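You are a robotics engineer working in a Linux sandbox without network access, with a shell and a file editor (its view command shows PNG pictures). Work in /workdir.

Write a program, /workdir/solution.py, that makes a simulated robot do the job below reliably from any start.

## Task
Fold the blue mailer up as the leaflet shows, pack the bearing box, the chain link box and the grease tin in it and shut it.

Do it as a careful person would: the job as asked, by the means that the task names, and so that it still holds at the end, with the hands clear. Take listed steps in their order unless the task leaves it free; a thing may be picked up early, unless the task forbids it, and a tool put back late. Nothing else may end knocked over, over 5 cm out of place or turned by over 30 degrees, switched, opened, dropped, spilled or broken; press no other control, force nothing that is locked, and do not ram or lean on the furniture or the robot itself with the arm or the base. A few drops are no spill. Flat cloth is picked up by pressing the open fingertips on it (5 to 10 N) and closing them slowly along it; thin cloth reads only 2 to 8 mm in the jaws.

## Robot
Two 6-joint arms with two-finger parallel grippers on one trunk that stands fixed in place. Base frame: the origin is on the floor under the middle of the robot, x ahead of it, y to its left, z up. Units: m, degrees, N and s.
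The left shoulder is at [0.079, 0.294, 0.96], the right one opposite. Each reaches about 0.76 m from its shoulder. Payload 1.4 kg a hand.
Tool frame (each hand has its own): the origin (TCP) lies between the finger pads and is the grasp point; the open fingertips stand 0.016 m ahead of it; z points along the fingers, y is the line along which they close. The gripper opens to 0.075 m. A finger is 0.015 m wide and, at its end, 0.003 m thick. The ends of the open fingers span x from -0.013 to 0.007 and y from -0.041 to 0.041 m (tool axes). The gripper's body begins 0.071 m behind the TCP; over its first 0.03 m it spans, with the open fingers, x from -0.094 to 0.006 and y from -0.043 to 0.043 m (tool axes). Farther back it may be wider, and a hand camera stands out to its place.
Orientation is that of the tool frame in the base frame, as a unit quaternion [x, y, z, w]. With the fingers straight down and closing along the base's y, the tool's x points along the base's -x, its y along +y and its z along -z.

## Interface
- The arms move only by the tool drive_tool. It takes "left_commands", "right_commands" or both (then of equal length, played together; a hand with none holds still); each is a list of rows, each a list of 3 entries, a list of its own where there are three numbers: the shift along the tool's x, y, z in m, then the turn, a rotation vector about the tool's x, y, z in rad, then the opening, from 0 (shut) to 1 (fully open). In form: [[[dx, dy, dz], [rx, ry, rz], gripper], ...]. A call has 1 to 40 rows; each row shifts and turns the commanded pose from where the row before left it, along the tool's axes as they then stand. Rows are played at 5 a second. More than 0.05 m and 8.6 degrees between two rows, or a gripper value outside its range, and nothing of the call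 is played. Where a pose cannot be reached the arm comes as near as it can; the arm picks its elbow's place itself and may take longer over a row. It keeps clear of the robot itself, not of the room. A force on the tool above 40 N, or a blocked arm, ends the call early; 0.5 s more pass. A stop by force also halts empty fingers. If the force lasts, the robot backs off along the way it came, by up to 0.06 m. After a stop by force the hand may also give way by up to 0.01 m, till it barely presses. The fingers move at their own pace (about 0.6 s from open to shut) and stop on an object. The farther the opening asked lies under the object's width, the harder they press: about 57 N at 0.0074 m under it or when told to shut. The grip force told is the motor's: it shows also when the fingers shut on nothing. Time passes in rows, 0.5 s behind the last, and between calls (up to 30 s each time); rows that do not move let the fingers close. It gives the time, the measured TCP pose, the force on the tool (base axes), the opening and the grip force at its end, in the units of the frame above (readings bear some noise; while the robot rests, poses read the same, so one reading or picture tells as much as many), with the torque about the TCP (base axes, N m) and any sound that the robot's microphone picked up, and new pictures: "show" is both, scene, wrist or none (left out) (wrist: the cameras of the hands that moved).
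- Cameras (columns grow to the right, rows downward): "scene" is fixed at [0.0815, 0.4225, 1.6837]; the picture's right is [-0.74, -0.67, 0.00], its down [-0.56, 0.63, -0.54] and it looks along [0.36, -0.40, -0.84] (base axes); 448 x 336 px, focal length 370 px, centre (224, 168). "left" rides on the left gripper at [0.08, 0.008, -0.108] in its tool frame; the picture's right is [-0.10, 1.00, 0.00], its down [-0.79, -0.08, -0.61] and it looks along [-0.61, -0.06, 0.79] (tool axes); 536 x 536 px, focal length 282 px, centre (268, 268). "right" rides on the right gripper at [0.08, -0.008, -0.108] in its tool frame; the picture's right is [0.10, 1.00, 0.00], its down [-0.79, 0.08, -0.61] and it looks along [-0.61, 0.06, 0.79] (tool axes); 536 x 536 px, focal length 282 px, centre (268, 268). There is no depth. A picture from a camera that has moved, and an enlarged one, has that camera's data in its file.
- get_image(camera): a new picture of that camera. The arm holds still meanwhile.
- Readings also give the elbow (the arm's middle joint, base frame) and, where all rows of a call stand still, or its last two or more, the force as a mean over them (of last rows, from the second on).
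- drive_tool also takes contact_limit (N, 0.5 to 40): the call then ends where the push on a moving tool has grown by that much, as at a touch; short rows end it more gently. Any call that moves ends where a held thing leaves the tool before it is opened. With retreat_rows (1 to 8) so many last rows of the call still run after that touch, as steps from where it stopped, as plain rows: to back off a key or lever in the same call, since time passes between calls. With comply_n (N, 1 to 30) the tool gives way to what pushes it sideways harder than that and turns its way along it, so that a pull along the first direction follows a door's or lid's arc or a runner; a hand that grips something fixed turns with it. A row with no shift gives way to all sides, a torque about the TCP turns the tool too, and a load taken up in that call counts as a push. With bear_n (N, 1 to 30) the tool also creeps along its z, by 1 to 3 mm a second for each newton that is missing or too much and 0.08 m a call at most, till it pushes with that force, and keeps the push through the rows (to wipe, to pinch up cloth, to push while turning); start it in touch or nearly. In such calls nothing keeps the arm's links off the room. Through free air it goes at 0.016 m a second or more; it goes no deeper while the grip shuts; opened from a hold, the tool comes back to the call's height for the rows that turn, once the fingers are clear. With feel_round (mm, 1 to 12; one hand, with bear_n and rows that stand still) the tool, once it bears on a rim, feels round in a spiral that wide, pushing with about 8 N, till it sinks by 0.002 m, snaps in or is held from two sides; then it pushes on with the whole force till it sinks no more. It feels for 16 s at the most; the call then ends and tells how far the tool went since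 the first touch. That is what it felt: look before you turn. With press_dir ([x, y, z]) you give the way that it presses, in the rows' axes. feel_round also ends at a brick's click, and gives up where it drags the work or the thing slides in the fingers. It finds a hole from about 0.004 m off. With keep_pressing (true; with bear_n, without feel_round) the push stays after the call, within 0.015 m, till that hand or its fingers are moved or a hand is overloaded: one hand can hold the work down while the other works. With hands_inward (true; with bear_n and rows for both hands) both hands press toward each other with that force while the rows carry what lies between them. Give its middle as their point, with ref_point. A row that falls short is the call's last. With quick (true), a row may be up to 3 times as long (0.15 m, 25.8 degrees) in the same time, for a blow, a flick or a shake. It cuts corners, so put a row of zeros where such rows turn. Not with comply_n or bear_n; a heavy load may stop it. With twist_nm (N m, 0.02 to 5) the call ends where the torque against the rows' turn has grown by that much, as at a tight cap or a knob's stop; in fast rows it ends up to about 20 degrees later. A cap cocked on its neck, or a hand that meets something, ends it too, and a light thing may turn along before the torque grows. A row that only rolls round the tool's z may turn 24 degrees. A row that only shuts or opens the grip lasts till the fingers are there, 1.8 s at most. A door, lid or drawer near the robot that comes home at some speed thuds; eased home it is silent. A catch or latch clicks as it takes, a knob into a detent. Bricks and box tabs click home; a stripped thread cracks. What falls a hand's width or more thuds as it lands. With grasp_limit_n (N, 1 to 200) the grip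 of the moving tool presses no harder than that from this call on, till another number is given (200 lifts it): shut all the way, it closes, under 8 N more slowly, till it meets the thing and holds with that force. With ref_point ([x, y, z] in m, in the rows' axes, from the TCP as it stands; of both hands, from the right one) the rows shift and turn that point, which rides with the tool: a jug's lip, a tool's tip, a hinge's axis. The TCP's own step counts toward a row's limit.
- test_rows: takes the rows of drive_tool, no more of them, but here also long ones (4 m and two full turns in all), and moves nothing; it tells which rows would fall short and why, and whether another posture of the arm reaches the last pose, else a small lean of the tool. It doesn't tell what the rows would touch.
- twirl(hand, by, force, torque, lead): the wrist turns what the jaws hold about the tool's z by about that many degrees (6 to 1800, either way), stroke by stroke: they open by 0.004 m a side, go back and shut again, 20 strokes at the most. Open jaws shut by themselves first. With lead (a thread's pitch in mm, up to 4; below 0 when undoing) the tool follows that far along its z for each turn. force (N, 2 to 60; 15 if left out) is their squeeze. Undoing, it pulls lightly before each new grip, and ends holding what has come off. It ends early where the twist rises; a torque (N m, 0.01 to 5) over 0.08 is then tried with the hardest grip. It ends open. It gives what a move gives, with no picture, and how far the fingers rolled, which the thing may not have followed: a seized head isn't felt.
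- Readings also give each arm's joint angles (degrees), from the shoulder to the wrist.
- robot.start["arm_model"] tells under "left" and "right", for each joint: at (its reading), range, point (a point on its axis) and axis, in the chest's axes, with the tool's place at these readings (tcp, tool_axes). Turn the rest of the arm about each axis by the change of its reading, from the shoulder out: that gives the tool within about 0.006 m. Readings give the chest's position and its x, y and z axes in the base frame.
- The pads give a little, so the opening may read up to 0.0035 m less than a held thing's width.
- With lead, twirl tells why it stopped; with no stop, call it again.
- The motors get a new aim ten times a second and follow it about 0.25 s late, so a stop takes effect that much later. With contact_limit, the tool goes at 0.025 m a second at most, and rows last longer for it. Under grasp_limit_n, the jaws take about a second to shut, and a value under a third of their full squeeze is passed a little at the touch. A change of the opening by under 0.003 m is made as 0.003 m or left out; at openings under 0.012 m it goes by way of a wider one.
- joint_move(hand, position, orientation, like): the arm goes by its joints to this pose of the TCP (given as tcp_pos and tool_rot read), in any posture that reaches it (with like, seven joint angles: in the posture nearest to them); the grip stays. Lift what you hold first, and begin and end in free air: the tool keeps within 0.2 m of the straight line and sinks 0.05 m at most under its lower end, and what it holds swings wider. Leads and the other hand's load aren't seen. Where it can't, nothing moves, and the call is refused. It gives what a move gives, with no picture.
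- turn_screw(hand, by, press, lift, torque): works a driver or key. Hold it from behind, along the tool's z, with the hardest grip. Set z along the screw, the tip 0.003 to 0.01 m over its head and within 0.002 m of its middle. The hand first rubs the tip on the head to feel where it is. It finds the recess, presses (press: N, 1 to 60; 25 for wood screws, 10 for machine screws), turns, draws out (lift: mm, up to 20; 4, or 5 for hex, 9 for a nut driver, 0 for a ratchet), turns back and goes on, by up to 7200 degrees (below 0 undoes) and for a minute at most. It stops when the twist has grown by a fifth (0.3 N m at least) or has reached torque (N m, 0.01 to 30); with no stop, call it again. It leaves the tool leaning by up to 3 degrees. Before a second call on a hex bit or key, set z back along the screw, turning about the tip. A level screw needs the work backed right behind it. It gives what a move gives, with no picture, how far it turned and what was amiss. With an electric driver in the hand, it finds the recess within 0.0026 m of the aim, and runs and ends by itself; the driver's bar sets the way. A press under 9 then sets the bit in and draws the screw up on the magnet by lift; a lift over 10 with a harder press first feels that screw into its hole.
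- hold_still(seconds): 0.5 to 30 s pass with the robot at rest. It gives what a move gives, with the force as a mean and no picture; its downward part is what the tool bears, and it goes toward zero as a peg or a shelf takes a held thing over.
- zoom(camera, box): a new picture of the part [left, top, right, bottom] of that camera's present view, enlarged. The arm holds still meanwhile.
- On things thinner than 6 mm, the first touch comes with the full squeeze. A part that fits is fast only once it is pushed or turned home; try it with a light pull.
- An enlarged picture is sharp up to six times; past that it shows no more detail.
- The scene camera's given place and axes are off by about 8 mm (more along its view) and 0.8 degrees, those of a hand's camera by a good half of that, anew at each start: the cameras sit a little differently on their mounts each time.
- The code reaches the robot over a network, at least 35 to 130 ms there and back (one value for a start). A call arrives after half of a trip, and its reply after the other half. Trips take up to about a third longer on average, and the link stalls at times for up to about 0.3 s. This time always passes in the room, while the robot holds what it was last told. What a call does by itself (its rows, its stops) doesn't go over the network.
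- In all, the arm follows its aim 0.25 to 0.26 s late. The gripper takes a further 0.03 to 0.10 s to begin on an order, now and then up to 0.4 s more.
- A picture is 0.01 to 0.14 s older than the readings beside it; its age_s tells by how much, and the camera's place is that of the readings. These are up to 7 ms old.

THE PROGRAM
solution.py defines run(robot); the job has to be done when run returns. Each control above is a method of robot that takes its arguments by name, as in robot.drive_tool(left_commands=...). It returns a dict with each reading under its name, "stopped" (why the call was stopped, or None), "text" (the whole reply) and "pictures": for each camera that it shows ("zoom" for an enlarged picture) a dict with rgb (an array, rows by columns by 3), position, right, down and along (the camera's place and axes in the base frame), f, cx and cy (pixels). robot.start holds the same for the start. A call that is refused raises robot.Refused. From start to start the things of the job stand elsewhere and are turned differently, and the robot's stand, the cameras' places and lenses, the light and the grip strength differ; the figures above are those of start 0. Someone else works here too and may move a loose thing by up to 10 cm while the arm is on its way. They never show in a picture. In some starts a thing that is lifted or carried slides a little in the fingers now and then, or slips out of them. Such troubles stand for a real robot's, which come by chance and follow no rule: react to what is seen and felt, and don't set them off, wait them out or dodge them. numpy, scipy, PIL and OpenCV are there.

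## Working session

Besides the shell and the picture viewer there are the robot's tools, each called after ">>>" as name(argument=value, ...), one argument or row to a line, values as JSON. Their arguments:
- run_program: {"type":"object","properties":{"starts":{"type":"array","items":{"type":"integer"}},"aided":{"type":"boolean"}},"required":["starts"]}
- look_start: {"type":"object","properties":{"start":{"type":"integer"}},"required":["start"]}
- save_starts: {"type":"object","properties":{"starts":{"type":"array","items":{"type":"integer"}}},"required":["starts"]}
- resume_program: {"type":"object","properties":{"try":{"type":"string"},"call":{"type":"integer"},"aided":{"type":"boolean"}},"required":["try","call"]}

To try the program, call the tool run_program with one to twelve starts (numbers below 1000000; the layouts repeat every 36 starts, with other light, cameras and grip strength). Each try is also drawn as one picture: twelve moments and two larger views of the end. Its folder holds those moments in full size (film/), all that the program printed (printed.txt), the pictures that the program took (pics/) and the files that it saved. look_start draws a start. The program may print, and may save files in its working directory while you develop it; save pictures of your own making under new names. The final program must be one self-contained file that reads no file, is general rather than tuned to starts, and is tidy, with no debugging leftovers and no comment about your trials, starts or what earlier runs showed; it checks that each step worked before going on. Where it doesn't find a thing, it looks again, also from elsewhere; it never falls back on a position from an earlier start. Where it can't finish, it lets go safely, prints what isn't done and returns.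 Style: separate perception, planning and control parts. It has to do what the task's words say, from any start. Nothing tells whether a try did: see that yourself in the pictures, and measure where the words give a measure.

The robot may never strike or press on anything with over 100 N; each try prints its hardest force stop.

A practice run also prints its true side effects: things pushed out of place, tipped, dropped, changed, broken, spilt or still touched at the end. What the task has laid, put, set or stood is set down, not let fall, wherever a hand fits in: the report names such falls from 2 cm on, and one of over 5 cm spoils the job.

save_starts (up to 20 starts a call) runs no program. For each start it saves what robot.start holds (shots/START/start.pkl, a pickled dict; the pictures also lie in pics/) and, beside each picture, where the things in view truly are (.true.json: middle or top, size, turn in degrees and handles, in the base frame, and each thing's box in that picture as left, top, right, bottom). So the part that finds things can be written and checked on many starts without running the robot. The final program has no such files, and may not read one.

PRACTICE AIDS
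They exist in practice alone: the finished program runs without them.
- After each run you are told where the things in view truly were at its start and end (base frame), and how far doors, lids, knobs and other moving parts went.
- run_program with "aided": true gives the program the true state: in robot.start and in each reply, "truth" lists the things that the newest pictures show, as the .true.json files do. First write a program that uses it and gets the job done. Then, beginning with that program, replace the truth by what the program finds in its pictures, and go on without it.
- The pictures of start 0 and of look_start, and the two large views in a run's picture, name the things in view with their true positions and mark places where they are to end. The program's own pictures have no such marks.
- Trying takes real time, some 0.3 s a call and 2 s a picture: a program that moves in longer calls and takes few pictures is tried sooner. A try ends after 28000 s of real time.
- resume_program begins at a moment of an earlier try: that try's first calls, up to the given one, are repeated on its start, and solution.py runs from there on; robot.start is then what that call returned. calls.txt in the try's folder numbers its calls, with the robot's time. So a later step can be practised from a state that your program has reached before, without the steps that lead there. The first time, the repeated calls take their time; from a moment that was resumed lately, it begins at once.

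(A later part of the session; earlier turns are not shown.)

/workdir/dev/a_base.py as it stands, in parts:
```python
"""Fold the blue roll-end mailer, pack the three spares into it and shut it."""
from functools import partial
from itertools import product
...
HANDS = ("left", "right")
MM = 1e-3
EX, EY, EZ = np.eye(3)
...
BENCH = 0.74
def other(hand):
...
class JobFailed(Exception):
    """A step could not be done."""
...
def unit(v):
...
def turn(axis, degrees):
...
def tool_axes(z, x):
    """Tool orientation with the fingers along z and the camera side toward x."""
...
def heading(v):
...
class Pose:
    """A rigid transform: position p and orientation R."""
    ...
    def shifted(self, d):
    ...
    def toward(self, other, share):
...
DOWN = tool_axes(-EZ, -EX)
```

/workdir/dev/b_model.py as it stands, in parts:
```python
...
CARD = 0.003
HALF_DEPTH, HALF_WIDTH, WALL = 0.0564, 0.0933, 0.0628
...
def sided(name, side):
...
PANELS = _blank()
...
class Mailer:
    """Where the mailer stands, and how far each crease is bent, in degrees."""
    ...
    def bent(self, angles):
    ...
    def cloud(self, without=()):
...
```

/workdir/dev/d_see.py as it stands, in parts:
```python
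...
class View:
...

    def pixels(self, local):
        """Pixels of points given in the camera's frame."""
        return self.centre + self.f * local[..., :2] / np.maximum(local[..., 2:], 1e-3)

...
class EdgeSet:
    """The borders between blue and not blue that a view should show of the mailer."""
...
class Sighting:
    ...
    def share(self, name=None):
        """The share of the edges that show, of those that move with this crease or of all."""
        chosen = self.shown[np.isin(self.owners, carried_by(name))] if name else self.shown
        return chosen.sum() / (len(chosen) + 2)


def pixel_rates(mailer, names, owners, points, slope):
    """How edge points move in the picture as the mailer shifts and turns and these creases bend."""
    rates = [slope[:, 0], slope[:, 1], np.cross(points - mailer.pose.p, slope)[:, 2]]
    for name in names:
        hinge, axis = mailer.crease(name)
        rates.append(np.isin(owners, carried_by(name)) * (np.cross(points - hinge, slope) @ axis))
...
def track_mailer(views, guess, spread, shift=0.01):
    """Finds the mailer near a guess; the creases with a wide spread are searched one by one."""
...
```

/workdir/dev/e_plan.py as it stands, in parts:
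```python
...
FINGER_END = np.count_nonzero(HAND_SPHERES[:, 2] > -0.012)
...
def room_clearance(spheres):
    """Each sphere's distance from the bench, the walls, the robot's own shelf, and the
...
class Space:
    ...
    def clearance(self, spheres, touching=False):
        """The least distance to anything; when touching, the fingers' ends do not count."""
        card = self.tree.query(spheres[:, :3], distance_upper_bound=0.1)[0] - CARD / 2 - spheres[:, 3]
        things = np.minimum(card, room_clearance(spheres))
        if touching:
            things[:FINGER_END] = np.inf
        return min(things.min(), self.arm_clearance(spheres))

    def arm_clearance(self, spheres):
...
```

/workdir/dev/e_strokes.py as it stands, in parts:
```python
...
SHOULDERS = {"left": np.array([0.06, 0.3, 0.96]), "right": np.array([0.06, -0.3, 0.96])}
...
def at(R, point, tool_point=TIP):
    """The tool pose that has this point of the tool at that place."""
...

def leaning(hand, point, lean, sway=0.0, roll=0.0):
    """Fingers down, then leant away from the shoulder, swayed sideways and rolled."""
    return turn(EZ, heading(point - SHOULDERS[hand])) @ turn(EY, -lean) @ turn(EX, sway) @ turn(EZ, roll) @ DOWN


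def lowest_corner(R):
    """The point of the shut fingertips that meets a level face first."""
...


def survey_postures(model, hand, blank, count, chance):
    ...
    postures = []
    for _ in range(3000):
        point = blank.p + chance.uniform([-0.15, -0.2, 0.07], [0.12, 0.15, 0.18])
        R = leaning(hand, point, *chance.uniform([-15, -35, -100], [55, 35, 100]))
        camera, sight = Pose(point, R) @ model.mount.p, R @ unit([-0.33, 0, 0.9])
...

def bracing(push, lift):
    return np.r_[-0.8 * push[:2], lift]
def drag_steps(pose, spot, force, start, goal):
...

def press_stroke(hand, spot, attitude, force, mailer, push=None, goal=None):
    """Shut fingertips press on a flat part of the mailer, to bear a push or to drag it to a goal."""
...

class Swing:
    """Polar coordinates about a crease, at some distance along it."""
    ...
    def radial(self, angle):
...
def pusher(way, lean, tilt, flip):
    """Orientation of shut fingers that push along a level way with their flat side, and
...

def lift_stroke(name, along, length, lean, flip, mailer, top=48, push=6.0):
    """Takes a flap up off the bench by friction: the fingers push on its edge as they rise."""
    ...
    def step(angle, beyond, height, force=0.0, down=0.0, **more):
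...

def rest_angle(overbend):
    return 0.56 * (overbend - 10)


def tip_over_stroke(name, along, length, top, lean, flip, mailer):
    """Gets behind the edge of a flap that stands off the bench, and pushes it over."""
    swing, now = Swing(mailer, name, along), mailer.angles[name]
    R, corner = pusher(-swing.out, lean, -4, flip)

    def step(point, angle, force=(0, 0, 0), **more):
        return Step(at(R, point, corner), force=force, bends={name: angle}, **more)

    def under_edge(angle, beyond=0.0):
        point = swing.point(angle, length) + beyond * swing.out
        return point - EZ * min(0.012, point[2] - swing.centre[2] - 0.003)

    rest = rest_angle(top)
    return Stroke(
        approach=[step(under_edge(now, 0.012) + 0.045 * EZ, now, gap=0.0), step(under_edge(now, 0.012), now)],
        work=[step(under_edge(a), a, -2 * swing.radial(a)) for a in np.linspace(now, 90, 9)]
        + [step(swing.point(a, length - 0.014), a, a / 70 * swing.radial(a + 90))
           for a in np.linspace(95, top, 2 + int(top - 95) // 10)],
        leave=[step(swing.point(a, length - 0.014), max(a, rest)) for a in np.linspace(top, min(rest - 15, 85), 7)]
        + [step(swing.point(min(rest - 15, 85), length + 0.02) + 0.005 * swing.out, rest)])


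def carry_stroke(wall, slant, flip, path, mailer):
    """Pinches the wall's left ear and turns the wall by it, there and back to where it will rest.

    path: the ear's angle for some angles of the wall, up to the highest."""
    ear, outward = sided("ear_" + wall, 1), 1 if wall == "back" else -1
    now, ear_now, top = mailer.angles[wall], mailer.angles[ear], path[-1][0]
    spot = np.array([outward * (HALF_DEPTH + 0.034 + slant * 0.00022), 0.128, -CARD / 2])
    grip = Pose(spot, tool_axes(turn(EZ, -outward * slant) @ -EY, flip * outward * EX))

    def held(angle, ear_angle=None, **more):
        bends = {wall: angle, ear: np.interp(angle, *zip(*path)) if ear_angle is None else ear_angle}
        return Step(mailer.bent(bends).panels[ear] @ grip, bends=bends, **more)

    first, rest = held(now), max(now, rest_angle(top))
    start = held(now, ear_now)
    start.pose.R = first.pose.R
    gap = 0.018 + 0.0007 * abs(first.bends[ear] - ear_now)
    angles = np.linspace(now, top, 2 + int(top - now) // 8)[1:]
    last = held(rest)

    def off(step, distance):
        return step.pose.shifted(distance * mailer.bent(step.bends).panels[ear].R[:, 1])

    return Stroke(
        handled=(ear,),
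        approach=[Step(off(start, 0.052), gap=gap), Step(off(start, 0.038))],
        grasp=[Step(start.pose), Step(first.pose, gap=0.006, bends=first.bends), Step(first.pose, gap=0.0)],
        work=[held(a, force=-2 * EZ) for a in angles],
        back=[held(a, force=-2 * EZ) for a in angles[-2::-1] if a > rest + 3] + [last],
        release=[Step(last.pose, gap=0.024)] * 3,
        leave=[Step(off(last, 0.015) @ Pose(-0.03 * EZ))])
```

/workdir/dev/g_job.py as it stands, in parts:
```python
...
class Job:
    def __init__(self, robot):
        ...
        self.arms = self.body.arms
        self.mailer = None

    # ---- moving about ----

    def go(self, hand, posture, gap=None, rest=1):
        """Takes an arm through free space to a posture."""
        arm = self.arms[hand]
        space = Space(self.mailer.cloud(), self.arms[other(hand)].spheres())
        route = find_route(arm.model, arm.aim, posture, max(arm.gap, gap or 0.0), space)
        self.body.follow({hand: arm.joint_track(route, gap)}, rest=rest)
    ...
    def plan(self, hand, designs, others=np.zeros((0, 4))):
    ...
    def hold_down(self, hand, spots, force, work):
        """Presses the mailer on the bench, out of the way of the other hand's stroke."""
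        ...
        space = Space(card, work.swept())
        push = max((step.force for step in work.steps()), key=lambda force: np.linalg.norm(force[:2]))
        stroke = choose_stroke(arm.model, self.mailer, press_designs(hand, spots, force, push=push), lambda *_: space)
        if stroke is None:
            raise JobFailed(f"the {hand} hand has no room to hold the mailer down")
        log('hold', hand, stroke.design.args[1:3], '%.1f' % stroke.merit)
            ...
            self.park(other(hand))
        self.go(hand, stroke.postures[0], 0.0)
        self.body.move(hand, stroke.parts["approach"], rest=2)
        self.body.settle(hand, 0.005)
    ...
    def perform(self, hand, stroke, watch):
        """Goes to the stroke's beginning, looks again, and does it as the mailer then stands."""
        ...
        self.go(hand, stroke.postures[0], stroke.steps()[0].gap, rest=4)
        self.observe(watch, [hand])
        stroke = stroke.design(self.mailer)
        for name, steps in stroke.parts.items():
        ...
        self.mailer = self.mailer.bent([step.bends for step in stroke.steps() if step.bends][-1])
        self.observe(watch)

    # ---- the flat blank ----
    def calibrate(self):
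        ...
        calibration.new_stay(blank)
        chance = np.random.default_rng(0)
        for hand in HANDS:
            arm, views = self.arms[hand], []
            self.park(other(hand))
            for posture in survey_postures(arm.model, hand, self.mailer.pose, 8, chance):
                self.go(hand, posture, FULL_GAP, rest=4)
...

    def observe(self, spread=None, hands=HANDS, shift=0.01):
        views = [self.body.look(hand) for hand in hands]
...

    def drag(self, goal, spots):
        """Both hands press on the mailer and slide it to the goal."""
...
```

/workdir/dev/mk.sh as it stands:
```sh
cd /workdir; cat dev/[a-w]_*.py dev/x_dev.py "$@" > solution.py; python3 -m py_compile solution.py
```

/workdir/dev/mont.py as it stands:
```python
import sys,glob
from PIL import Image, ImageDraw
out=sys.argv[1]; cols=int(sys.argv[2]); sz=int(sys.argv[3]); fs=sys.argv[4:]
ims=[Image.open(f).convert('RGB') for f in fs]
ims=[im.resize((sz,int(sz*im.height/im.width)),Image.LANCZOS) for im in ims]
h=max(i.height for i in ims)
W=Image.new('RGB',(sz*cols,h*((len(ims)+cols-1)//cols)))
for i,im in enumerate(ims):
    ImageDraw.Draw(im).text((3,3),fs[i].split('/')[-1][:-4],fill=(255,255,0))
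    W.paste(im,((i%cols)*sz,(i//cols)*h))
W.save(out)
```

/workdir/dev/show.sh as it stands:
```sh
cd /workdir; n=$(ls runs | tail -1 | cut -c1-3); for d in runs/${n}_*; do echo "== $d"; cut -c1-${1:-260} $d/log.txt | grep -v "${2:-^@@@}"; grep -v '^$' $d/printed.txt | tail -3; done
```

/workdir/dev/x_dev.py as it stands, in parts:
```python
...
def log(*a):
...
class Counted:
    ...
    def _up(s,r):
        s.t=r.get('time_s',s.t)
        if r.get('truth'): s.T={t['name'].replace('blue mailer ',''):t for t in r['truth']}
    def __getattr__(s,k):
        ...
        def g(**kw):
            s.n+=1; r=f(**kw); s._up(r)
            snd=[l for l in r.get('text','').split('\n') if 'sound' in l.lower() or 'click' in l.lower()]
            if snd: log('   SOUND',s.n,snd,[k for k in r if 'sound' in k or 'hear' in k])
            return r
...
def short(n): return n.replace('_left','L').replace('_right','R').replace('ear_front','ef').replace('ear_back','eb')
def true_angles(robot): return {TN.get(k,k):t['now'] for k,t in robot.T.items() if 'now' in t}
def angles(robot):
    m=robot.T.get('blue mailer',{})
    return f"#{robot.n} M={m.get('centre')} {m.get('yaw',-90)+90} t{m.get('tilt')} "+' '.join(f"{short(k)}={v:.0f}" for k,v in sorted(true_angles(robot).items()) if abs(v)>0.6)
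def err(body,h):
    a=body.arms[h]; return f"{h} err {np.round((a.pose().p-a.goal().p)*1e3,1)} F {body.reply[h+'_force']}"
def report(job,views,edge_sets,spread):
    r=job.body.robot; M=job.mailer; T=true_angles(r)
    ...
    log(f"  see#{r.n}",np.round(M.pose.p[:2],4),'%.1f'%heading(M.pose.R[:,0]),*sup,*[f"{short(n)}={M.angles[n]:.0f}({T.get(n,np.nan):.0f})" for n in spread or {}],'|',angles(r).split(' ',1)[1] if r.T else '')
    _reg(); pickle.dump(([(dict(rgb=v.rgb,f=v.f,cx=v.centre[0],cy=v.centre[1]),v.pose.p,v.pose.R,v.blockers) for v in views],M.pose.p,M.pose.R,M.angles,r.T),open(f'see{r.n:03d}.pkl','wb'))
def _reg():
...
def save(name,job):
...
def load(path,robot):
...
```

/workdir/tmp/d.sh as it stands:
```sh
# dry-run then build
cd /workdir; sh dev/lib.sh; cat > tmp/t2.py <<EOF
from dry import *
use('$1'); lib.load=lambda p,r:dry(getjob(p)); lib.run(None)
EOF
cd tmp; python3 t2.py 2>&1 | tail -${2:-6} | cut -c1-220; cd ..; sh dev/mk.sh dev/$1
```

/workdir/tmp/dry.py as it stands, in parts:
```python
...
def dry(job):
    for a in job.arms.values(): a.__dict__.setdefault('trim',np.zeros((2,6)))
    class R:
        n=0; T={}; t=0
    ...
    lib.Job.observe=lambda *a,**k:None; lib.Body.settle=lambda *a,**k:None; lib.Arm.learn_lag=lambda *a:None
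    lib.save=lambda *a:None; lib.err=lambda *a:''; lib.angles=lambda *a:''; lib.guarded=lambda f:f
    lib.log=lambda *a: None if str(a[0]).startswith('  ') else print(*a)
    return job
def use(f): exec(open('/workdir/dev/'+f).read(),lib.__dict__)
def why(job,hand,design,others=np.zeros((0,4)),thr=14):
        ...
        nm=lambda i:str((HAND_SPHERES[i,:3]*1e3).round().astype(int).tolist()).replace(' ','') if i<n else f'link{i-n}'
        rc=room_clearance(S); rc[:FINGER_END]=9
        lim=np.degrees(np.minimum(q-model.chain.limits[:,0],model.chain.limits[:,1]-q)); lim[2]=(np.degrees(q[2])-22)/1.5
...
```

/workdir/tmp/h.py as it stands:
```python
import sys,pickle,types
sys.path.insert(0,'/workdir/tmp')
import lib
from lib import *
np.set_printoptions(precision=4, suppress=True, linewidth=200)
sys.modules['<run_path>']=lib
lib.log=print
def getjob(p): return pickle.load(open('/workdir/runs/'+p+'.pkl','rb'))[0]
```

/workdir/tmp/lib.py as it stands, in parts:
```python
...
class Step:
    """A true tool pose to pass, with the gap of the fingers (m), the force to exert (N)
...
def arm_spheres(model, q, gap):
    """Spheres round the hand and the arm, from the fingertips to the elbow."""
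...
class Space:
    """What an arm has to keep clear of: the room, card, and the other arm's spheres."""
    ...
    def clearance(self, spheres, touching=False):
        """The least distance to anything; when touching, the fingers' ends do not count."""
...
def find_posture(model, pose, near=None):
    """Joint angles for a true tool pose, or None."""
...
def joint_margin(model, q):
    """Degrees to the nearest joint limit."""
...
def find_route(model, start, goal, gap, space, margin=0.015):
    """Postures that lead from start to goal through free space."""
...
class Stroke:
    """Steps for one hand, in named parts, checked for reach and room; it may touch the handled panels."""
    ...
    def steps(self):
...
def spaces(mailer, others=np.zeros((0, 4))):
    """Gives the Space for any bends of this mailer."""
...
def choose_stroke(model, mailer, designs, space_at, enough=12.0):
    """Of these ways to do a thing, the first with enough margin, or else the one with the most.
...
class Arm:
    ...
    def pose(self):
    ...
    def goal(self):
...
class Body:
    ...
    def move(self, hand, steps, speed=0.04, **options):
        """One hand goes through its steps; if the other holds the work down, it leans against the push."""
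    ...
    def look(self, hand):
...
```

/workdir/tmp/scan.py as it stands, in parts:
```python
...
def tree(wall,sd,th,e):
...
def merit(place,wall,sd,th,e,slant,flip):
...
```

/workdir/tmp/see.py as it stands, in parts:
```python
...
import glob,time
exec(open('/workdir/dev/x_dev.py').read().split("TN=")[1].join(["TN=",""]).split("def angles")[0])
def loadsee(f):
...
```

```bash
cd /workdir; python3 - <<'EOF'
s=open('dev/e_strokes.py').read()
a=s.index('def leaning('); b=s.index('def lowest_corner')
s=s[:a]+'''def leaning(hand, point, lean, swing=0.0, roll=0.0):
    """Fingers down, rolled, then leant away from the shoulder or, by swing, to a side of that."""
    return turn(EZ, heading(point - SHOULDERS[hand]) + swing) @ turn(EY, -lean) @ turn(EZ, roll) @ DOWN


def any_attitude(hand, point, chance):
    ahead, aside, roll = chance.uniform([-15, -35, -100], [55, 35, 100])
    swing = heading([ahead, aside])
    return leaning(hand, point, np.hypot(ahead, aside), swing, roll - swing)


'''+s[b:]
s=s.replace("R = leaning(hand, point, *chance.uniform([-15, -35, -100], [55, 35, 100]))","R = any_attitude(hand, point, chance)")
s=s.replace('''def bracing(''','''def viewing_posture(model, hand, view, mailer, names, space, chance):
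    """A posture from which this hand's camera tells most about the mailer's place and these creases."""
    target = np.mean([mailer.panels[name] @ PANELS[name].outline.mean(0) for name in [*names, "floor"]], 0)
    options = []
    for _ in range(300):
        R = any_attitude(hand, target, chance)
        camera = target - R @ unit([-0.6, 0, 0.8]) * chance.uniform(0.2, 0.33)
        q = find_posture(model, at(R, camera, model.mount.p))
        if q is None or joint_margin(model, q) < 5:
            continue
        spheres = arm_spheres(model, q, 0.0)
        if space.clearance(spheres) < 0.02:
            continue
        there = view.taken_from(model.camera(q), np.vstack([spheres, space.other]))
        edges = EdgeSet(there, there.pose, mailer)
        rates = pixel_rates(mailer, names, edges.owners, edges.points, edges.slope) * np.r_[0.1, 0.1, [1] * (len(names) + 1)]
        options.append((np.trace(np.linalg.inv(rates.T @ rates + 10 * np.eye(len(names) + 3))), len(options), q))
        if len(options) == 14:
            break
    return min(options)[2] if options else None


def bracing(''')
a=s.index('def press_stroke('); b=s.index('class Swing')
s=s[:a]+'''def press_stroke(hand, spot, attitude, force, mailer, gap=0.0, push=None, goal=None):
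    """The fingertips press on a flat part of the mailer, to bear a push or to drag it to a goal."""
    point = mailer.pose @ spot
    R = leaning(hand, point, *attitude)
    down = at(R, point, lowest_corner(R))
    parts = {"approach": [Step(down.shifted(0.05 * EZ), gap=gap), Step(down.shifted(0.008 * EZ))],
             "press": [Step(down, speed=0.02), Step(down, force=-force / 2 * EZ), Step(down, force=-force * EZ)]}
    if push is not None:
        parts["brace"] = [Step(down, force=bracing(push, -force))]
    if goal is not None:
        parts["drag"] = drag_steps(down, spot, force, mailer.pose, goal)
    return Stroke(**parts)


def press_designs(hand, spots, force, gap=0.0, **more):
    """With a gap, both fingertips have to touch, so the hand is not rolled."""
    attitudes = [(lean, swing, 0) for lean in (0, 15, 28, 40, 50) for swing in (0, -25, 25, -50, 50, -80, 80)]
    if not gap:
        attitudes += [(lean, swing, roll) for lean, swing, _ in attitudes if lean for roll in (-45, 45, -90, 90)]
    attitudes.sort(key=lambda a: a[0] + abs(a[1]) / 4 + abs(a[1] + a[2]) / 6)
    return [partial(press_stroke, hand, np.r_[spot, 0] * MM, attitude, force, gap=gap, **more)
            for spot in spots for attitude in attitudes]


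'''+s[b:]
s=s.replace("return 0.56 * (overbend - 10)","return 0.57 * (overbend - 10)")
a=s.index('def carry_stroke(')
s=s[:a]+'''def carry_stroke(wall, slant, flip, path, mailer):
    """Pinches the wall's left ear and turns the wall by it, there and back to where it will rest.

    path: the ear's angle for some angles of the wall, from the lowest to the highest."""
    ear, outward = sided("ear_" + wall, 1), 1 if wall == "back" else -1
    now, ear_now, top = mailer.angles[wall], mailer.angles[ear], path[-1][0]
    spot = np.array([outward * (HALF_DEPTH + 0.034 + slant * 0.00022), 0.128, -CARD / 2])
    grip = Pose(spot, tool_axes(turn(EZ, -outward * slant) @ -EY, flip * outward * EX))

    def held(angle, ear_angle=None, **more):
        bends = {wall: angle, ear: np.interp(angle, *zip(*path)) if ear_angle is None else ear_angle}
        return Step(mailer.bent(bends).panels[ear] @ grip, bends=bends, **more)

    def off(step, distance):
        return step.pose.shifted(distance * mailer.bent(step.bends).panels[ear].R[:, 1])

    lowest = np.clip(path[0][0], now, now + 10)
    rest = np.clip(rest_angle(top), lowest, 88)
    first, start, last = held(lowest), held(now, ear_now), held(rest)
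    start.pose.R = first.pose.R
    gap = 0.018 + 0.0007 * (abs(first.bends[ear] - ear_now) + lowest - now)
    angles = np.linspace(lowest, top, 2 + int(top - lowest) // 8)[1:]
    ears = [ear for _, ear in path]
    ear_rest = np.clip(max(ear_now, rest_angle(max(ears))), None, min(ears) + 30)
    return Stroke(
        handled=(ear,),
        approach=[Step(off(start, 0.052), gap=gap), Step(off(start, 0.038))],
        grasp=[Step(start.pose), Step(first.pose, gap=0.006, bends=first.bends), Step(first.pose, gap=0.0)],
        work=[held(a, force=-2 * EZ) for a in angles],
        back=[held(a, force=-2 * EZ) for a in angles[-2::-1] if a > rest + 3] + [last],
        release=[Step(last.pose, gap=0.024)] * 3,
        leave=[Step(off(last, 0.015) @ Pose(-0.03 * EZ), bends={wall: rest, ear: ear_rest})])


def carry_plans(wall):
    """Groups of ways to turn a wall by its ear, those that take it farthest first, with how far."""
    def group(slants, flip, paths):
        return paths[0][-1][0], [partial(carry_stroke, wall, slant, flip, path) for path in paths for slant in slants]

    over = ((90, 8), (110, -12), (130, -25), (165, -33))
    if wall == "front":
        return [group((40, 35, 45), 1, [((0, ear), (60, 30), *over) for ear in (35, 45, 28)])]
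    return [group((39, 42, 36, 46), 1, [((low, ear), (75, 25), *over) for low in (46, 52) for ear in (32, 38, 26)]),
            group((36, 32, 28), -1, [((30, ear), (60, 65), (top, 60)) for top in (95, 88) for ear in (60, 70, 80)]),
            group((0, -5, -10), -1, [((0, ear), (20, 80), (top, 80)) for top in (62, 55) for ear in (50, 60, 70)])]


'''
open('dev/e_strokes.py','w').write(s)

s=open('dev/d_see.py').read()
s=s.replace('''    def pixels(self, local):''','''    def taken_from(self, pose, blockers):
        """The same lens at another place, to work out what it would show."""
        view = copy(self)
        view.pose, view.blockers = pose, blockers
        return view

    def pixels(self, local):''',1)
s=s.replace('''        return chosen.sum() / (len(chosen) + 2)
''','''        return chosen.sum() / (len(chosen) + 2)

    def unsure(self, spread):
        """Those of the creases in spread, and the floor, that the pictures leave in doubt."""
        names = [name for name, doubt in self.doubt.items()
                 if spread[name] > 3 and (doubt > 2.5 or self.share(name) < 0.5)]
        return names + ["floor"] * bool(self.share() < 0.55 or self.shift > 0.002)
''')
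open('dev/d_see.py','w').write(s)
s=open('dev/a_base.py').read()
s=s.replace("from functools","from copy import copy\nfrom functools")
open('dev/a_base.py','w').write(s)

s=open('dev/g_job.py').read()
s=s.replace('''        self.mailer = None
''','''        self.mailer = None
        self.chance = np.random.default_rng(0)
''')
s=s.replace("        chance = np.random.default_rng(0)\n","").replace("self.mailer.pose, 8, chance)","self.mailer.pose, 8, self.chance)")
s=s.replace('''    def go(self, hand, posture, gap=None, rest=1):
        """Takes an arm through free space to a posture."""
        arm = self.arms[hand]
        space = Space(self.mailer.cloud(), self.arms[other(hand)].spheres())
        route = find_route(arm.model, arm.aim, posture, max(arm.gap, gap or 0.0), space)''','''    def space(self, hand):
        return Space(self.mailer.cloud(), self.arms[other(hand)].spheres())

    def go(self, hand, posture, gap=None, rest=1):
        """Takes an arm through free space to a posture."""
        arm = self.arms[hand]
        route = find_route(arm.model, arm.aim, posture, max(arm.gap, gap or 0.0), self.space(hand))''')
s=s.replace("press_designs(hand, spots, force, push=push)","press_designs(hand, spots, force, 0.06, push=push)").replace("self.go(hand, stroke.postures[0], 0.0)\n        self.body.move(hand, stroke.parts[\"approach\"]","self.go(hand, stroke.postures[0], 0.06)\n        self.body.move(hand, stroke.parts[\"approach\"]")
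s=s.replace('''        self.observe(watch, [hand])
''','''        self.observe({name: 3 for name in watch}, [hand], insist=False)
''')
s=s.replace('''        self.observe(watch)
''','''        self.observe(watch, mover=hand)
''')
a=s.index('    def observe('); b=s.index('    def drag(')
s=s[:a]+'''    def observe(self, spread=None, hands=HANDS, mover=None, insist=True):
        """Fits the mailer to new pictures; while it is in doubt, the mover looks from elsewhere."""
        spread = spread or {}
        views = {hand: self.body.look(hand) for hand in hands}
        for attempt in range(3):
            seen = track_mailer(list(views.values()), self.mailer, spread)
            unsure = seen.unsure(spread)
            report(self, list(views.values()), seen, spread)
            if not unsure or mover is None or attempt == 2:
                break
            posture = viewing_posture(self.arms[mover].model, mover, views[mover], self.mailer,
                                      [name for name in unsure if name != "floor"], self.space(mover), self.chance)
            if posture is not None:
                self.go(mover, posture, rest=4)
                views[attempt] = self.body.look(mover)
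        if insist or "floor" not in unsure:
            self.mailer = seen.mailer

'''+s[b:]
s=s.rstrip()+'''

    def place(self, goal, spots):
        for _ in range(4):
            distance, angle = self.mailer.pose.gap(goal)
            if distance < 0.01 and angle < 3:
                return
            self.drag(self.mailer.pose.toward(goal, min(1.0, 35 / max(angle, 1))), spots)
        raise JobFailed("the mailer would not slide into place")

    # ---- the front and the back wall ----

    def lift_ear(self, wall):
        ear, outward = sided("ear_" + wall, 1), 1 if wall == "back" else -1
        stroke = self.plan("left", [partial(lift_stroke, ear, -0.005 * outward, 0.0525, 0, flip, top=60) for flip in (-1, 1)])
        self.hold_down("right", [(16 * outward, -185)], 14, stroke)
        self.perform("left", stroke, {ear: 15})

    def raise_wall(self, wall):
        ear = sided("ear_" + wall, 1)
        for _ in range(8):
            now = self.mailer.angles[wall]
            if now > 75:
                return
            if now < 12 and self.mailer.angles[ear] < 14:
                self.lift_ear(wall)
                continue
            space_at = spaces(self.mailer)
            strokes = (choose_stroke(self.arms["left"].model, self.mailer, designs, space_at)
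                       for top, designs in carry_plans(wall) if rest_angle(top) > now - 5)
            stroke = next((stroke for stroke in strokes if stroke and stroke.merit > 3), None)
            if stroke is None:
                break
            log('carry', stroke.design.args, '%.1f' % stroke.merit)
            self.hold_down("right", [(0, -190)], 14, stroke)
            self.perform("left", stroke, {wall: 8, "lid": 1.5, ear: 15})
            save('w%d' % self.body.robot.n, self)
        raise JobFailed(f"the {wall} wall would not stand up")


'''
s=s.replace('''        push = max((step.force for step in work.steps()), key=lambda force: np.linalg.norm(force[:2]))
''','''        push = max((step.force for step in work.steps()), key=lambda force: np.linalg.norm(force[:2]))
        if arm.force.any() and not push[:2].any() and space.clearance(arm.spheres(), touching=True) > 0.002:
            return
''')
open('dev/g_job.py','w').write(s)

s=open('dev/x_dev.py').read()
a=s.index('def report('); b=s.index('    _reg(); pickle.dump(([')
s=s[:a]+'''def report(job,views,seen,spread):
    r=job.body.robot; M=seen.mailer; T=true_angles(r)
    log(f"  see#{r.n}",np.round(M.pose.p[:2],3),'%.1f'%heading(M.pose.R[:,0]),'s%.2f/%d'%(seen.share(),len(seen.shown)),*[f"{short(n)}={M.angles[n]:.0f}({T.get(n,np.nan):.0f})" for n in spread or {}],seen.unsure(spread) or '','|',angles(r).split(' ',1)[1] if r.T else '')
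'''+s[b:]
s=s.replace('''        if r.get('truth'): s.T={t['name'].replace('blue mailer ',''):t for t in r['truth']}''','''        if r.get('truth'): s.T=s.T|{t['name'].replace('blue mailer ',''):t for t in r['truth']}''')
s=s.replace("s.n+=1; r=f(**kw); s._up(r)","s.n+=1; r=f(**kw)\n            if k=='drive_tool' and r.get('truth'): s.T={}\n            s._up(r)")
s=s.replace("    return job\n","    job.__dict__.setdefault('chance',np.random.default_rng(0))\n    return job\n")
s=s.replace("M={m.get('centre')} {m.get('yaw',-90)+90} t{m.get('tilt')} ","M={m.get('centre',[0]*3)[:2]} {m.get('yaw',-90)+90:.0f} ")
open('dev/x_dev.py','w').write(s)
EOF
cat > tmp/dry.py.new <<'EOF'
EOF
python3 - <<'EOF'
s=open('/workdir/tmp/dry.py').read()
s=s.replace("def use(f): exec(","lib.guarded=lambda f:f\ndef use(f): exec(").replace("    class R:","    job.__dict__.setdefault('chance',np.random.default_rng(0))\n    class R:")
open('/workdir/tmp/dry.py','w').write(s)
EOF
rm tmp/dry.py.new
cat > dev/e16.py <<'EOF'
SPOTS={'left':[(20,125),(0,125),(0,70)],'right':[(20,-125),(0,-125),(0,-70)]}
@guarded
def run(robot):
    job=load('022_start0/c1',robot)
    job.place(Pose([0.375,0.23,BENCH+CARD],turn(EZ,14)),SPOTS); save('c1',job)
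    job.raise_wall('back'); save('c2',job)
EOF
sh tmp/d.sh e16.py 14
```

```text
plan right press_stroke ('right', array([ 0.02 , -0.125,  0.   ]), (28, 0, 0), 8) 24.9
plan left press_stroke ('left', array([0.02 , 0.125, 0.   ]), (0, 0, 0), 8) 36.0
plan left lift_stroke ('ear_back_left', -0.005, 0.0525, 0, -1) 30.0
hold right (array([ 0.016, -0.185,  0.   ]), (15, 0, 0)) 18.9
carry ('back', 28, -1, ((30, 80), (60, 65), (88, 60))) 8.4
hold right (array([ 0.  , -0.19,  0.  ]), (15, 0, 0)) 14.6
carry ('back', 39, 1, ((52, 26), (75, 25), (90, 8), (110, -12), (130, -25), (165, -33))) 12.4
hold right (array([ 0.  , -0.19,  0.  ]), (40, 25, 0)) 12.1
```

```bash
cd /workdir; python3 - <<'EOF'
s=open('dev/e_plan.py').read()
s=s.replace('''        """The least distance to anything; when touching, the fingers' ends do not count."""
        card = self.tree.query(spheres[:, :3], distance_upper_bound=0.1)[0] - CARD / 2 - spheres[:, 3]
        things = np.minimum(card, room_clearance(spheres))
        if touching:
            things[:FINGER_END] = np.inf
        return min(things.min(), self.arm_clearance(spheres))''','''        """The least distance to anything; when touching, the fingers' ends may meet card and bench."""
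        card = self.tree.query(spheres[:, :3], distance_upper_bound=0.1)[0] - CARD / 2 - spheres[:, 3]
        room = room_clearance(spheres)
        if touching:
            card[:FINGER_END] = np.inf
            room[:FINGER_END] = 3 * room[:FINGER_END] + 0.012
        return min(card.min(), room.min(), self.arm_clearance(spheres))''')
open('dev/e_plan.py','w').write(s)
s=open('dev/e_strokes.py').read()
a=s.index('def lift_stroke('); b=s.index('def carry_stroke(')
s=s[:a]+'''def rest_angle(overbend):
    return 0.57 * (overbend - 10)


def lift_stroke(name, along, length, top, flip, mailer):
    """Takes a flap up off the bench by friction, the fingers pushing on its edge as they rise,
    and tips it over."""
    swing, rest = Swing(mailer, name, along), rest_angle(top)
    R, corner = pusher(-swing.out, 0, -4, flip)

    def step(angle, beyond, height, force=0.0, down=0.0, **more):
        return Step(at(R, swing.point(angle, length + beyond) + height * EZ, corner),
                    force=-force * swing.radial(angle) - down * EZ, **more)

    def rising(angle):
        height, force = np.interp(angle, (48, 80), (-0.0015, -0.012)), np.interp(angle, (40, 75), (6, 0))
        return step(angle, -0.004, height, force, speed=0.008 + angle / 1800, bends={name: angle})

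    return Stroke(
        approach=[step(0, 0.005, 0.04, gap=0.0), step(0, 0.005, 0.006)],
        touch=[step(0, 0.005, -0.002, speed=0.015), step(0, 0.005, -0.0025, down=3),
               step(0, -0.004, -0.0025, 7, down=1.2, speed=0.01)],
        work=[step(0, -0.004, -0.0015, 7, speed=0.002)] + [rising(a) for a in [*range(3, 48, 3), *range(48, 91, 7)]]
        + [step(a, -0.016, 0, bends={name: a}) for a in np.linspace(90, top, 4)[1:]],
        leave=[step(a, -0.012, 0, bends={name: max(a, rest)}) for a in np.linspace(top, rest, 5)[1:]]
        + [step(rest - 10, 0.012, 0, bends={name: rest}), step(rest, 0.025, 0.015)])


'''+s[b:]
open('dev/e_strokes.py','w').write(s)
s=open('dev/g_job.py').read()
s=s.replace("0.0525, 0, flip, top=60)","0.0525, 108, flip)").replace("self.mailer.angles[ear] < 14","self.mailer.angles[ear] < 25")
open('dev/g_job.py','w').write(s)
EOF
sh tmp/d.sh e16.py 7
```

```text
plan left press_stroke ('left', array([0.02 , 0.125, 0.   ]), (0, 0, 0), 8) 28.5
plan left lift_stroke ('ear_back_left', -0.005, 0.0525, 108, -1) 16.8
hold right (array([ 0.016, -0.185,  0.   ]), (15, 0, 0)) 18.9
carry ('back', 28, -1, ((30, 80), (60, 65), (88, 60))) 6.0
hold right (array([ 0.  , -0.19,  0.  ]), (15, 0, 0)) 14.6
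carry ('back', 39, 1, ((52, 26), (75, 25), (90, 8), (110, -12), (130, -25), (165, -33))) 11.3
hold right (array([ 0.  , -0.19,  0.  ]), (40, 25, 0)) 12.1
```

>>> resume_program(
  try="022_start0",
  call=57,
  aided=true,
)

```text
start 0: the program ran to its end; ended at 250 s after 54 calls; force stops 0; side effects: spares mailer right inner is still touched; picture: runs/031_start0/film.png
truly, at the start (base frame, m): blue mailer middle [0.488, 0.246, 0.741], turned -85.0 degrees; bearing box middle [0.511, -0.099, 0.752], turned -27.0 degrees; blue mailer inside top [0.492, 0.246, 0.743], turned -85.0 degrees; chain link box middle [0.473, -0.162, 0.752], turned -34.0 degrees; grease tin middle [0.436, -0.224, 0.753], turned -31.0 degrees; blue mailer front wall middle [0.401, 0.238, 0.741], turned to 0.0 degrees (shut 90.0, open 0.0); blue mailer right front ear middle [0.412, 0.124, 0.741], turned to -0.0 degrees (shut 90.0, open 0.0); blue mailer left front ear middle [0.392, 0.353, 0.741], turned to -0.0 degrees (shut 90.0, open 0.0); blue mailer right outer wall middle [0.499, 0.121, 0.741], turned to -0.0 degrees (shut 90.0, open 0.0); blue mailer right wall top middle [0.502, 0.087, 0.741], turned to 0.0 degrees (shut 90.0, open 0.0); blue mailer left outer wall middle [0.477, 0.37, 0.741], turned to -0.0 degrees (shut 90.0, open 0.0); blue mailer right inner wall middle [0.505, 0.053, 0.741], turned to 0.0 degrees (shut 90.0, open 0.0); blue mailer back wall middle [0.576, 0.254, 0.741], turned to -0.0 degrees (shut 90.0, open 0.0); blue mailer left wall top middle [0.474, 0.405, 0.741], turned to 0.0 degrees (shut 90.0, open 0.0); blue mailer right back ear middle [0.584, 0.139, 0.741], turned to 0.0 degrees (shut 90.0, open 0.0); blue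 mailer left inner wall middle [0.471, 0.439, 0.741], turned to 0.0 degrees (shut 90.0, open 0.0)
truly, at the end (base frame, m): blue mailer middle [0.384, 0.234, 0.742], turned -76.0 degrees; blue mailer inside top [0.388, 0.235, 0.743], turned -76.0 degrees; blue mailer right inner wall middle [0.432, 0.046, 0.741], turned to 0.3 degrees (shut 90.0, open 0.0); blue mailer right wall top middle [0.424, 0.079, 0.741], turned to 0.3 degrees (shut 90.0, open 0.0); blue mailer left back ear middle [0.413, 0.36, 0.772], turned to 5.9 degrees (shut 90.0, open 0.0); blue mailer right outer wall middle [0.415, 0.113, 0.742], turned to -0.7 degrees (shut 90.0, open 0.0); blue mailer left wall top middle [0.345, 0.389, 0.742], turned to 0.5 degrees (shut 90.0, open 0.0); blue mailer left lid wing middle [0.43, 0.355, 0.858], turned to 0.0 degrees (shut 90.0, open 0.0); blue mailer left inner wall middle [0.336, 0.422, 0.743], turned to 0.3 degrees (shut 90.0, open 0.0); blue mailer left outer wall middle [0.353, 0.355, 0.742], turned to 0.5 degrees (shut 90.0, open 0.0); blue mailer right back ear middle [0.477, 0.14, 0.771], turned to -12.3 degrees (shut 90.0, open 0.0); blue mailer right front ear middle [0.329, 0.101, 0.743], turned to 1.3 degrees (shut 90.0, open 0.0); blue mailer right lid wing middle [0.482, 0.151, 0.859], turned to 0.0 degrees (shut 90.0, open 0.0); blue mailer left front ear middle [0.272, 0.324, 0.741], turned to 0.0 degrees (shut 90.0, open 0.0); blue mailer back wall middle [0.444, 0.249, 0.773], turned to 80.9 degrees (shut 90.0, open 0.0); blue mailer lid middle [0.456, 0.253, 0.858], turned to 0.8 degrees (shut 90.0, open 0.0)
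truly, parts that move: blue mailer front wall turns from 90 (shut) to 0 (open) degrees: 0 at the start, 0 to 0 on the way, 0 at the end; blue mailer right front ear turns from 90 (shut) to 0 (open) degrees: -0 at the start, -0 to 2.4 on the way, 1.3 at the end; blue mailer left front ear turns from 90 (shut) to 0 (open) degrees: -0 at the start, -0 to -0 on the way, 0 at the end; blue mailer right outer wall turns from 90 (shut) to 0 (open) degrees: -0 at the start, -10 to 2.6 on the way, -0.7 at the end; blue mailer right wall top turns from 90 (shut) to 0 (open) degrees: 0 at the start, -0.3 to 2.9 on the way, 0.3 at the end; blue mailer left outer wall turns from 90 (shut) to 0 (open) degrees: -0 at the start, -0 to 2.6 on the way, 0.5 at the end; blue mailer right inner wall turns from 90 (shut) to 0 (open) degrees: 0 at the start, 0 to 4.4 on the way, 0.3 at the end; blue mailer back wall turns from 90 (shut) to 0 (open) degrees: -0 at the start, -0 to 149.5 on the way, 80.9 at the end
```

```bash
cd /workdir; sh dev/show.sh 200 'settle\|approach\|release'
```

```text
== runs/031_start0
plan right press_stroke ('right', array([ 0.02 , -0.125,  0.   ]), (28, 0, 0), 8) 24.9
plan left press_stroke ('left', array([0.02 , 0.125, 0.   ]), (0, 0, 0), 8) 28.5
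  see#61 [0.415 0.238] 2.3 s0.92/400  | M=[0.422, 0.241] 3 
  see#66 [0.377 0.23 ] 10.6 s0.88/294  | M=[0.387, 0.233] 11 
  see#69 [0.378 0.231] 12.6 s0.93/282  | M=[0.387, 0.234] 13 
CHECKPOINT c1 71 t 142.0
plan left lift_stroke ('ear_back_left', -0.005, 0.0525, 108, -1) 16.8
hold right (array([ 0.016, -0.185,  0.   ]), (15, 0, 0)) 19.4
  see#76 [0.379 0.231] 12.5 s0.84/123 ebL=0(0)  | M=[0.387, 0.234] 13 
    touch left err [ 1.5 -2.3  0.7] F [-3.3, 6.9, 2.6] #78 M=[0.387, 0.234] 13 
    work left err [0.8 5.5 6.9] F [-1.4, 0.8, 1.7] #79 M=[0.387, 0.234] 13 ebL=98
    leave left err [-0.3 -0.7 -2. ] F [-0.2, 0.0, -2.1] #80 M=[0.387, 0.234] 13 ebL=49
  see#82 [0.379 0.231] 12.4 s0.86/295 ebL=49(49)  | M=[0.387, 0.234] 13 ebL=49
carry ('back', 28, -1, ((30, 80), (60, 65), (88, 60))) 3.6
hold right (array([ 0.  , -0.19,  0.  ]), (15, 0, 0)) 16.0
  see#88 [0.38  0.231] 12.7 s0.93/166 back=-0(-0) lid=0(0) ebL=49(49)  | M=[0.387, 0.234] 13 ebL=49
    grasp left err [ 1.  -0.3 -4. ] F [3.6, 2.4, -0.1] #90 M=[0.387, 0.234] 13 ebL=80
    work left err [3.1 1.  4.5] F [1.1, 0.6, 4.3] #91 M=[0.384, 0.234] 14 back=79 ebL=60 ebR=-1 efR=2 outerR=2
    back left err [ 1.2 -1.4  1.7] F [-2.3, -0.9, -0.6] #92 M=[0.384, 0.234] 14 back=35 ebL=70 efR=2 outerR=3
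    leave left err [-1.6 -0.3 -0.6] F [3.3, -0.1, -1.4] #94 M=[0.384, 0.234] 14 back=33 ebL=50 efR=1
  see#96 [0.376 0.231] 13.2 s0.84/308 back=33(33) lid=1(-0) ebL=51(50)  | M=[0.384, 0.234] 14 back=33 ebL=50 efR=1
CHECKPOINT w96 96 t 201.2
carry ('back', 39, 1, ((46, 26), (75, 25), (90, 8), (110, -12), (130, -25), (165, -33))) 9.4
hold right (array([ 0.  , -0.19,  0.  ]), (40, 25, 0)) 12.1
  see#102 [0.377 0.232] 13.5 s0.94/151 back=34(33) lid=0(-0) ebL=50(50)  | M=[0.384, 0.234] 14 back=33 ebL=50 efR=1
    grasp left err [2.8 3.7 3.2] F [-2.9, -2.3, 1.4] #104 M=[0.388, 0.234] 13 back=43 ebL=27 efR=1
    work left err [0.1 3.9 9.7] F [2.6, 7.1, 8.7] #106 M=[0.381, 0.233] 15 back=150 ebL=-29 ebR=-29 efR=1 lid=1
    back left err [-4.4  3.4 -1.3] F [-0.2, 3.8, 2.1] #107 M=[0.384, 0.233] 14 back=90 ebL=9 ebR=-12 efR=1 innerR=4 lid=1 outerL=3 outerR=-10 topR=3
    leave left err [2.4 1.6 3.7] F [0.1, -2.4, -0.2] #109 M=[0.384, 0.234] 14 back=81 ebL=6 ebR=-12 efR=1 lid=1 outerR=-1
  see#111 [0.375 0.23 ] 13.2 s0.73/296 back=80(81) lid=0(1) ebL=6(6)  | M=[0.384, 0.234] 14 back=81 ebL=6 ebR=-12 efR=1 lid=1 outerR=-1
CHECKPOINT w111 111 t 249.8
CHECKPOINT c2 111 t 249.8
```

```bash
cd /workdir; ls runs/031_start0/pics | tail -4; python3 dev/mont.py tmp/m.png 3 420 $(ls runs/031_start0/film/* | tail -1) $(ls runs/031_start0/pics/*.png | tail -2)
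```

```text
139_left.json
139_left.png
140_right.json
140_right.png
```

View /workdir/tmp/m.png

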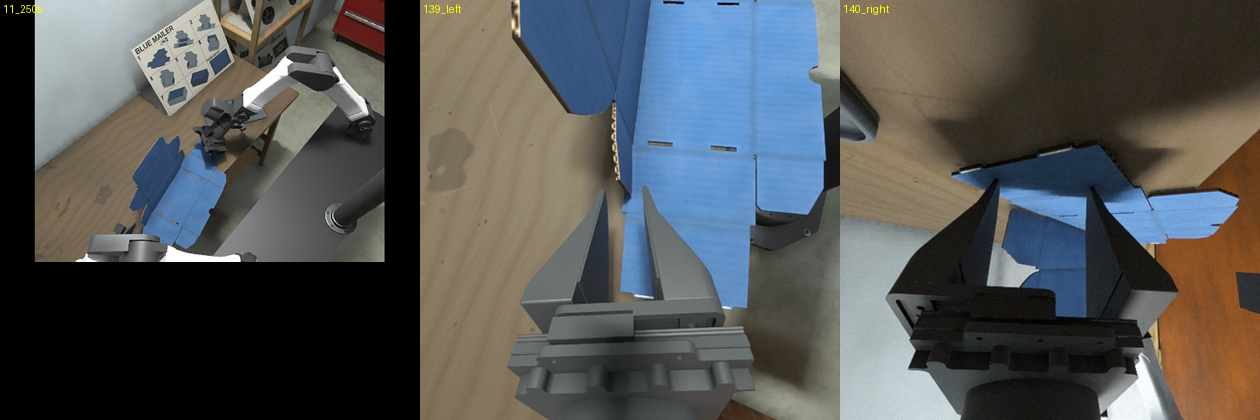

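```bash
cd /workdir/tmp; sed -i "s/lib.log=lambda \*a: None if/lib.log=lambda *a: None if/" dry.py; cat > t.py <<'EOF'
from dry import *
from multiprocessing import Pool
job=dry(getjob('031_start0/c2'))
def f(a):
    x,y,yaw=a; M=Mailer(Pose([x,y,.743],turn(EZ,yaw)),{'back':84,'ear_front_left':50}); m=job.arms['left'].model
    s=choose_stroke(m,M,carry_plans('front')[0][1],spaces(M),25)
    M0=M.bent({'ear_front_left':0})
    l=choose_stroke(m,M0,[partial(lift_stroke,'ear_front_left',.005,.0525,108,fl) for fl in (1,-1)],spaces(M0),25)
    return a,(round(s.merit),s.design.args[1],s.design.args[3][0]) if s else (0,),(round(l.merit),l.design.args[-1]) if l else None
with Pool(2) as p: R=p.map(f,[(x,y,yaw) for x in (.375,.41,.45) for y in (.2,.24,.28) for yaw in (-15,0,14)])
R.sort(key=lambda r:-r[1][0])
for r in R[:12]+[r for r in R if r[0]==(.375,.24,14)]: print(r)
EOF
python3 t.py
```

```text
((0.375, 0.2, -15), (0,), (17, -1))
((0.375, 0.2, 0), (0,), (17, -1))
((0.375, 0.2, 14), (0,), (11, -1))
((0.375, 0.24, -15), (0,), (17, -1))
((0.375, 0.24, 0), (0,), (17, -1))
((0.375, 0.24, 14), (0,), (11, -1))
((0.375, 0.28, -15), (0,), (17, -1))
((0.375, 0.28, 0), (0,), (17, -1))
((0.375, 0.28, 14), (0,), (11, -1))
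((0.41, 0.2, -15), (0,), (17, -1))
((0.41, 0.2, 0), (0,), (17, -1))
((0.41, 0.2, 14), (0,), (17, -1))
((0.375, 0.24, 14), (0,), (11, -1))
```

```bash
cd /workdir/tmp; sed -i 's/rc=room_clearance(S); rc\[:FINGER_END\]=9/rc=room_clearance(S); rc[:FINGER_END]=3*rc[:FINGER_END]+.012/' dry.py; cat > t.py <<'EOF'
from dry import *
import scan
job=dry(getjob('031_start0/c2'))
job.mailer=Mailer(Pose([.41,.24,.743],turn(EZ,0)),{'back':84,'ear_front_left':50})
for d in carry_plans('front')[0][1][3:6]: why(job,'left',d,thr=5)
E=list(range(-40,100,10));TH=[0,10,20,30,45,60,75,90,105,120,140,165]
for sl in (38,):
  print(sl,E);print(np.c_[TH,[[round(scan.merit(job.mailer.pose,'front',1,t,e,sl,1)) for e in E] for t in TH]])
EOF
python3 t.py | cut -c1-420
```

```text
('front', 40, 1, ((0, 45), (60, 30), (90, 8), (110, -12), (130, -25), (165, -33))) work17:wing_left[88,0,-116]=1 work19:IK[-28, 65, 74, 89, 70, 110] work20:IK[-27, 70, 66, 93, 72, 116] leave0:roomlink3=5
('front', 35, 1, ((0, 45), (60, 30), (90, 8), (110, -12), (130, -25), (165, -33))) work19:j3=3 work20:IK[-28, 67, 72, 91, 69, 116] leave0:IK[-39, 69, 69, 86, 58, 27]
('front', 45, 1, ((0, 45), (60, 30), (90, 8), (110, -12), (130, -25), (165, -33))) work16:wing_left[88,0,-116]=4 work17:wing_left[88,0,-116]=-9 work18:IK[-28, 62, 77, 85, 72, 105] work19:IK[-27, 67, 69, 93, 74, 111] work20:IK[-25, 73, 58, 93, 75, 116]
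38 [-40, -30, -20, -10, 0, 10, 20, 30, 40, 50, 60, 70, 80, 90]
[[  0  -9  -9  -9  -9  -9  -9   1  21  30  27  21  16  12   9]
 [ 10  -9  -9  -9  -9  -9  -9  16  30  29  25  23  22  22  21]
 [ 20  -9  -9  -9  -9  -9   0  26  32  34  37  40  37  35  34]
 [ 30  -9  -9  -9  -9  -9   6  30  42  49  52  51  49  48  47]
 [ 45  -9  -9  -9  -9  -9  13  30  42  41  41  41  41  42  43]
 [ 60  -9  -9  -9  -9   6  17  27  28  25  23  22  21  21  22]
 [ 75  -9  -9   3   8  13  16  19  13   8   4  -9  -9  -9  -9]
 [ 90  17  17  17  17  14  13   5  -9  -9  -9  -9  -9  -9  -9]
 [105  28  29  24  18  11  -9  -9  -9  -9  -9  -9  -9  -9  -9]
 [120  19  30  24  11  -9  -9  -9  -9  -9  -9  -9  -9  -9  -9]
 [140   7  18   6  -9  -9  -9  -9  -9  -9  -9  -9  -9  -9  -9]
 [165  -9  -9  -9  -9  -9  -9  -9  -9  -9  -9  -9  -9  -9  -9]]
```

```bash
cd /workdir/tmp; cat > t.py <<'EOF'
from dry import *
from multiprocessing import Pool
job=dry(getjob('031_start0/c2'))
def f(a):
    x,y,yaw=a; M=Mailer(Pose([x,y,.743],turn(EZ,yaw)),{'back':84,'ear_front_left':50}); m=job.arms['left'].model; out=[]
    for top in (165,156,148):
        D=[partial(carry_stroke,'front',sl,1,((0,42),(60,28),(88,e9),(110,-15),(130,-26),(top,e))) for sl in (31,35,39) for e in (-28,-35,-42) for e9 in (5,)]
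        s=choose_stroke(m,M,D,spaces(M),25)
        out.append((round(s.merit),s.design.args[1],s.design.args[3][-1][1]) if s else (0,))
    return a,out
with Pool(2) as p: R=p.map(f,[(x,y,yaw) for x in (.375,.41,.45) for y in (.19,.24,.29) for yaw in (0,14,28)])
R.sort(key=lambda r:-sum(o[0] for o in r[1]))
for r in R[:12]+[r for r in R if r[0]==(.375,.24,14)]: print(r)
EOF
python3 t.py
```

```text
((0.41, 0.19, 0), [(2, 31, -28), (8, 35, -28), (9, 35, -28)])
((0.45, 0.19, 0), [(0,), (2, 31, -28), (9, 35, -28)])
((0.41, 0.24, 0), [(0,), (3, 39, -35), (5, 39, -28)])
((0.45, 0.24, 14), [(0,), (0,), (5, 35, -28)])
((0.375, 0.19, 0), [(0,), (0,), (0,)])
((0.375, 0.19, 14), [(0,), (0,), (0,)])
((0.375, 0.19, 28), [(0,), (0,), (0,)])
((0.375, 0.24, 0), [(0,), (0,), (0,)])
((0.375, 0.24, 14), [(0,), (0,), (0,)])
((0.375, 0.24, 28), [(0,), (0,), (0,)])
((0.375, 0.29, 0), [(0,), (0,), (0,)])
((0.375, 0.29, 14), [(0,), (0,), (0,)])
((0.375, 0.24, 14), [(0,), (0,), (0,)])
```

```bash
cd /workdir/tmp; cat > t.py <<'EOF'
from dry import *
from multiprocessing import Pool
job=dry(getjob('031_start0/c2'))
def f(a):
    x,y,yaw=a; M=Mailer(Pose([x,y,.743],turn(EZ,yaw)),{'back':84,'ear_front_left':50}); m=job.arms['left'].model; out=[]
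    D=[partial(carry_stroke,'front',sl,1,((0,e0),(60,28),(85,0),(105,-18),(120,-25))) for sl in (33,37,41) for e0 in (35,48)]
    s=choose_stroke(m,M,D,spaces(M),25)
    out.append((round(s.merit),s.design.args[1],s.design.args[3][0][1]) if s else (0,))
    return a,out
with Pool(2) as p: R=p.map(f,[(x,y,yaw) for x in (.375,.40,.43) for y in (.2,.24,.28) for yaw in (-14,0,14)])
R.sort(key=lambda r:-sum(o[0] for o in r[1]))
for r in R[:12]+[r for r in R if r[0]==(.375,.24,14)]: print(r)
job.mailer=Mailer(Pose([.375,.23,.743],turn(EZ,14)),{'back':84,'ear_front_left':50})
why(job,'left',partial(carry_stroke,'front',37,1,((0,40),(60,28),(85,0),(105,-18),(120,-25))),thr=8)
EOF
python3 t.py | cut -c1-500
```

```text
((0.43, 0.2, 0), [(19, 41, 35)])
((0.43, 0.24, 0), [(19, 41, 35)])
((0.375, 0.2, -14), [(15, 41, 35)])
((0.4, 0.2, -14), [(12, 41, 35)])
((0.4, 0.2, 0), [(10, 41, 35)])
((0.4, 0.24, 0), [(10, 41, 35)])
((0.375, 0.24, -14), [(8, 41, 48)])
((0.43, 0.2, -14), [(6, 41, 35)])
((0.4, 0.24, -14), [(4, 41, 35)])
((0.375, 0.2, 0), [(1, 37, 35)])
((0.375, 0.24, 0), [(1, 37, 35)])
((0.375, 0.2, 14), [(0,)])
((0.375, 0.24, 14), [(0,)])
('front', 37, 1, ((0, 40), (60, 28), (85, 0), (105, -18), (120, -25))) approach0:roomlink0=-24 approach1:roomlink0=-21 grasp0:roomlink1=-29 work0:roomlink3=-12 work1:room[55,0,-128]=-0 work2:room[88,0,-116]=-14 work3:room[88,0,-116]=-13 work4:room[88,0,-116]=3
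```

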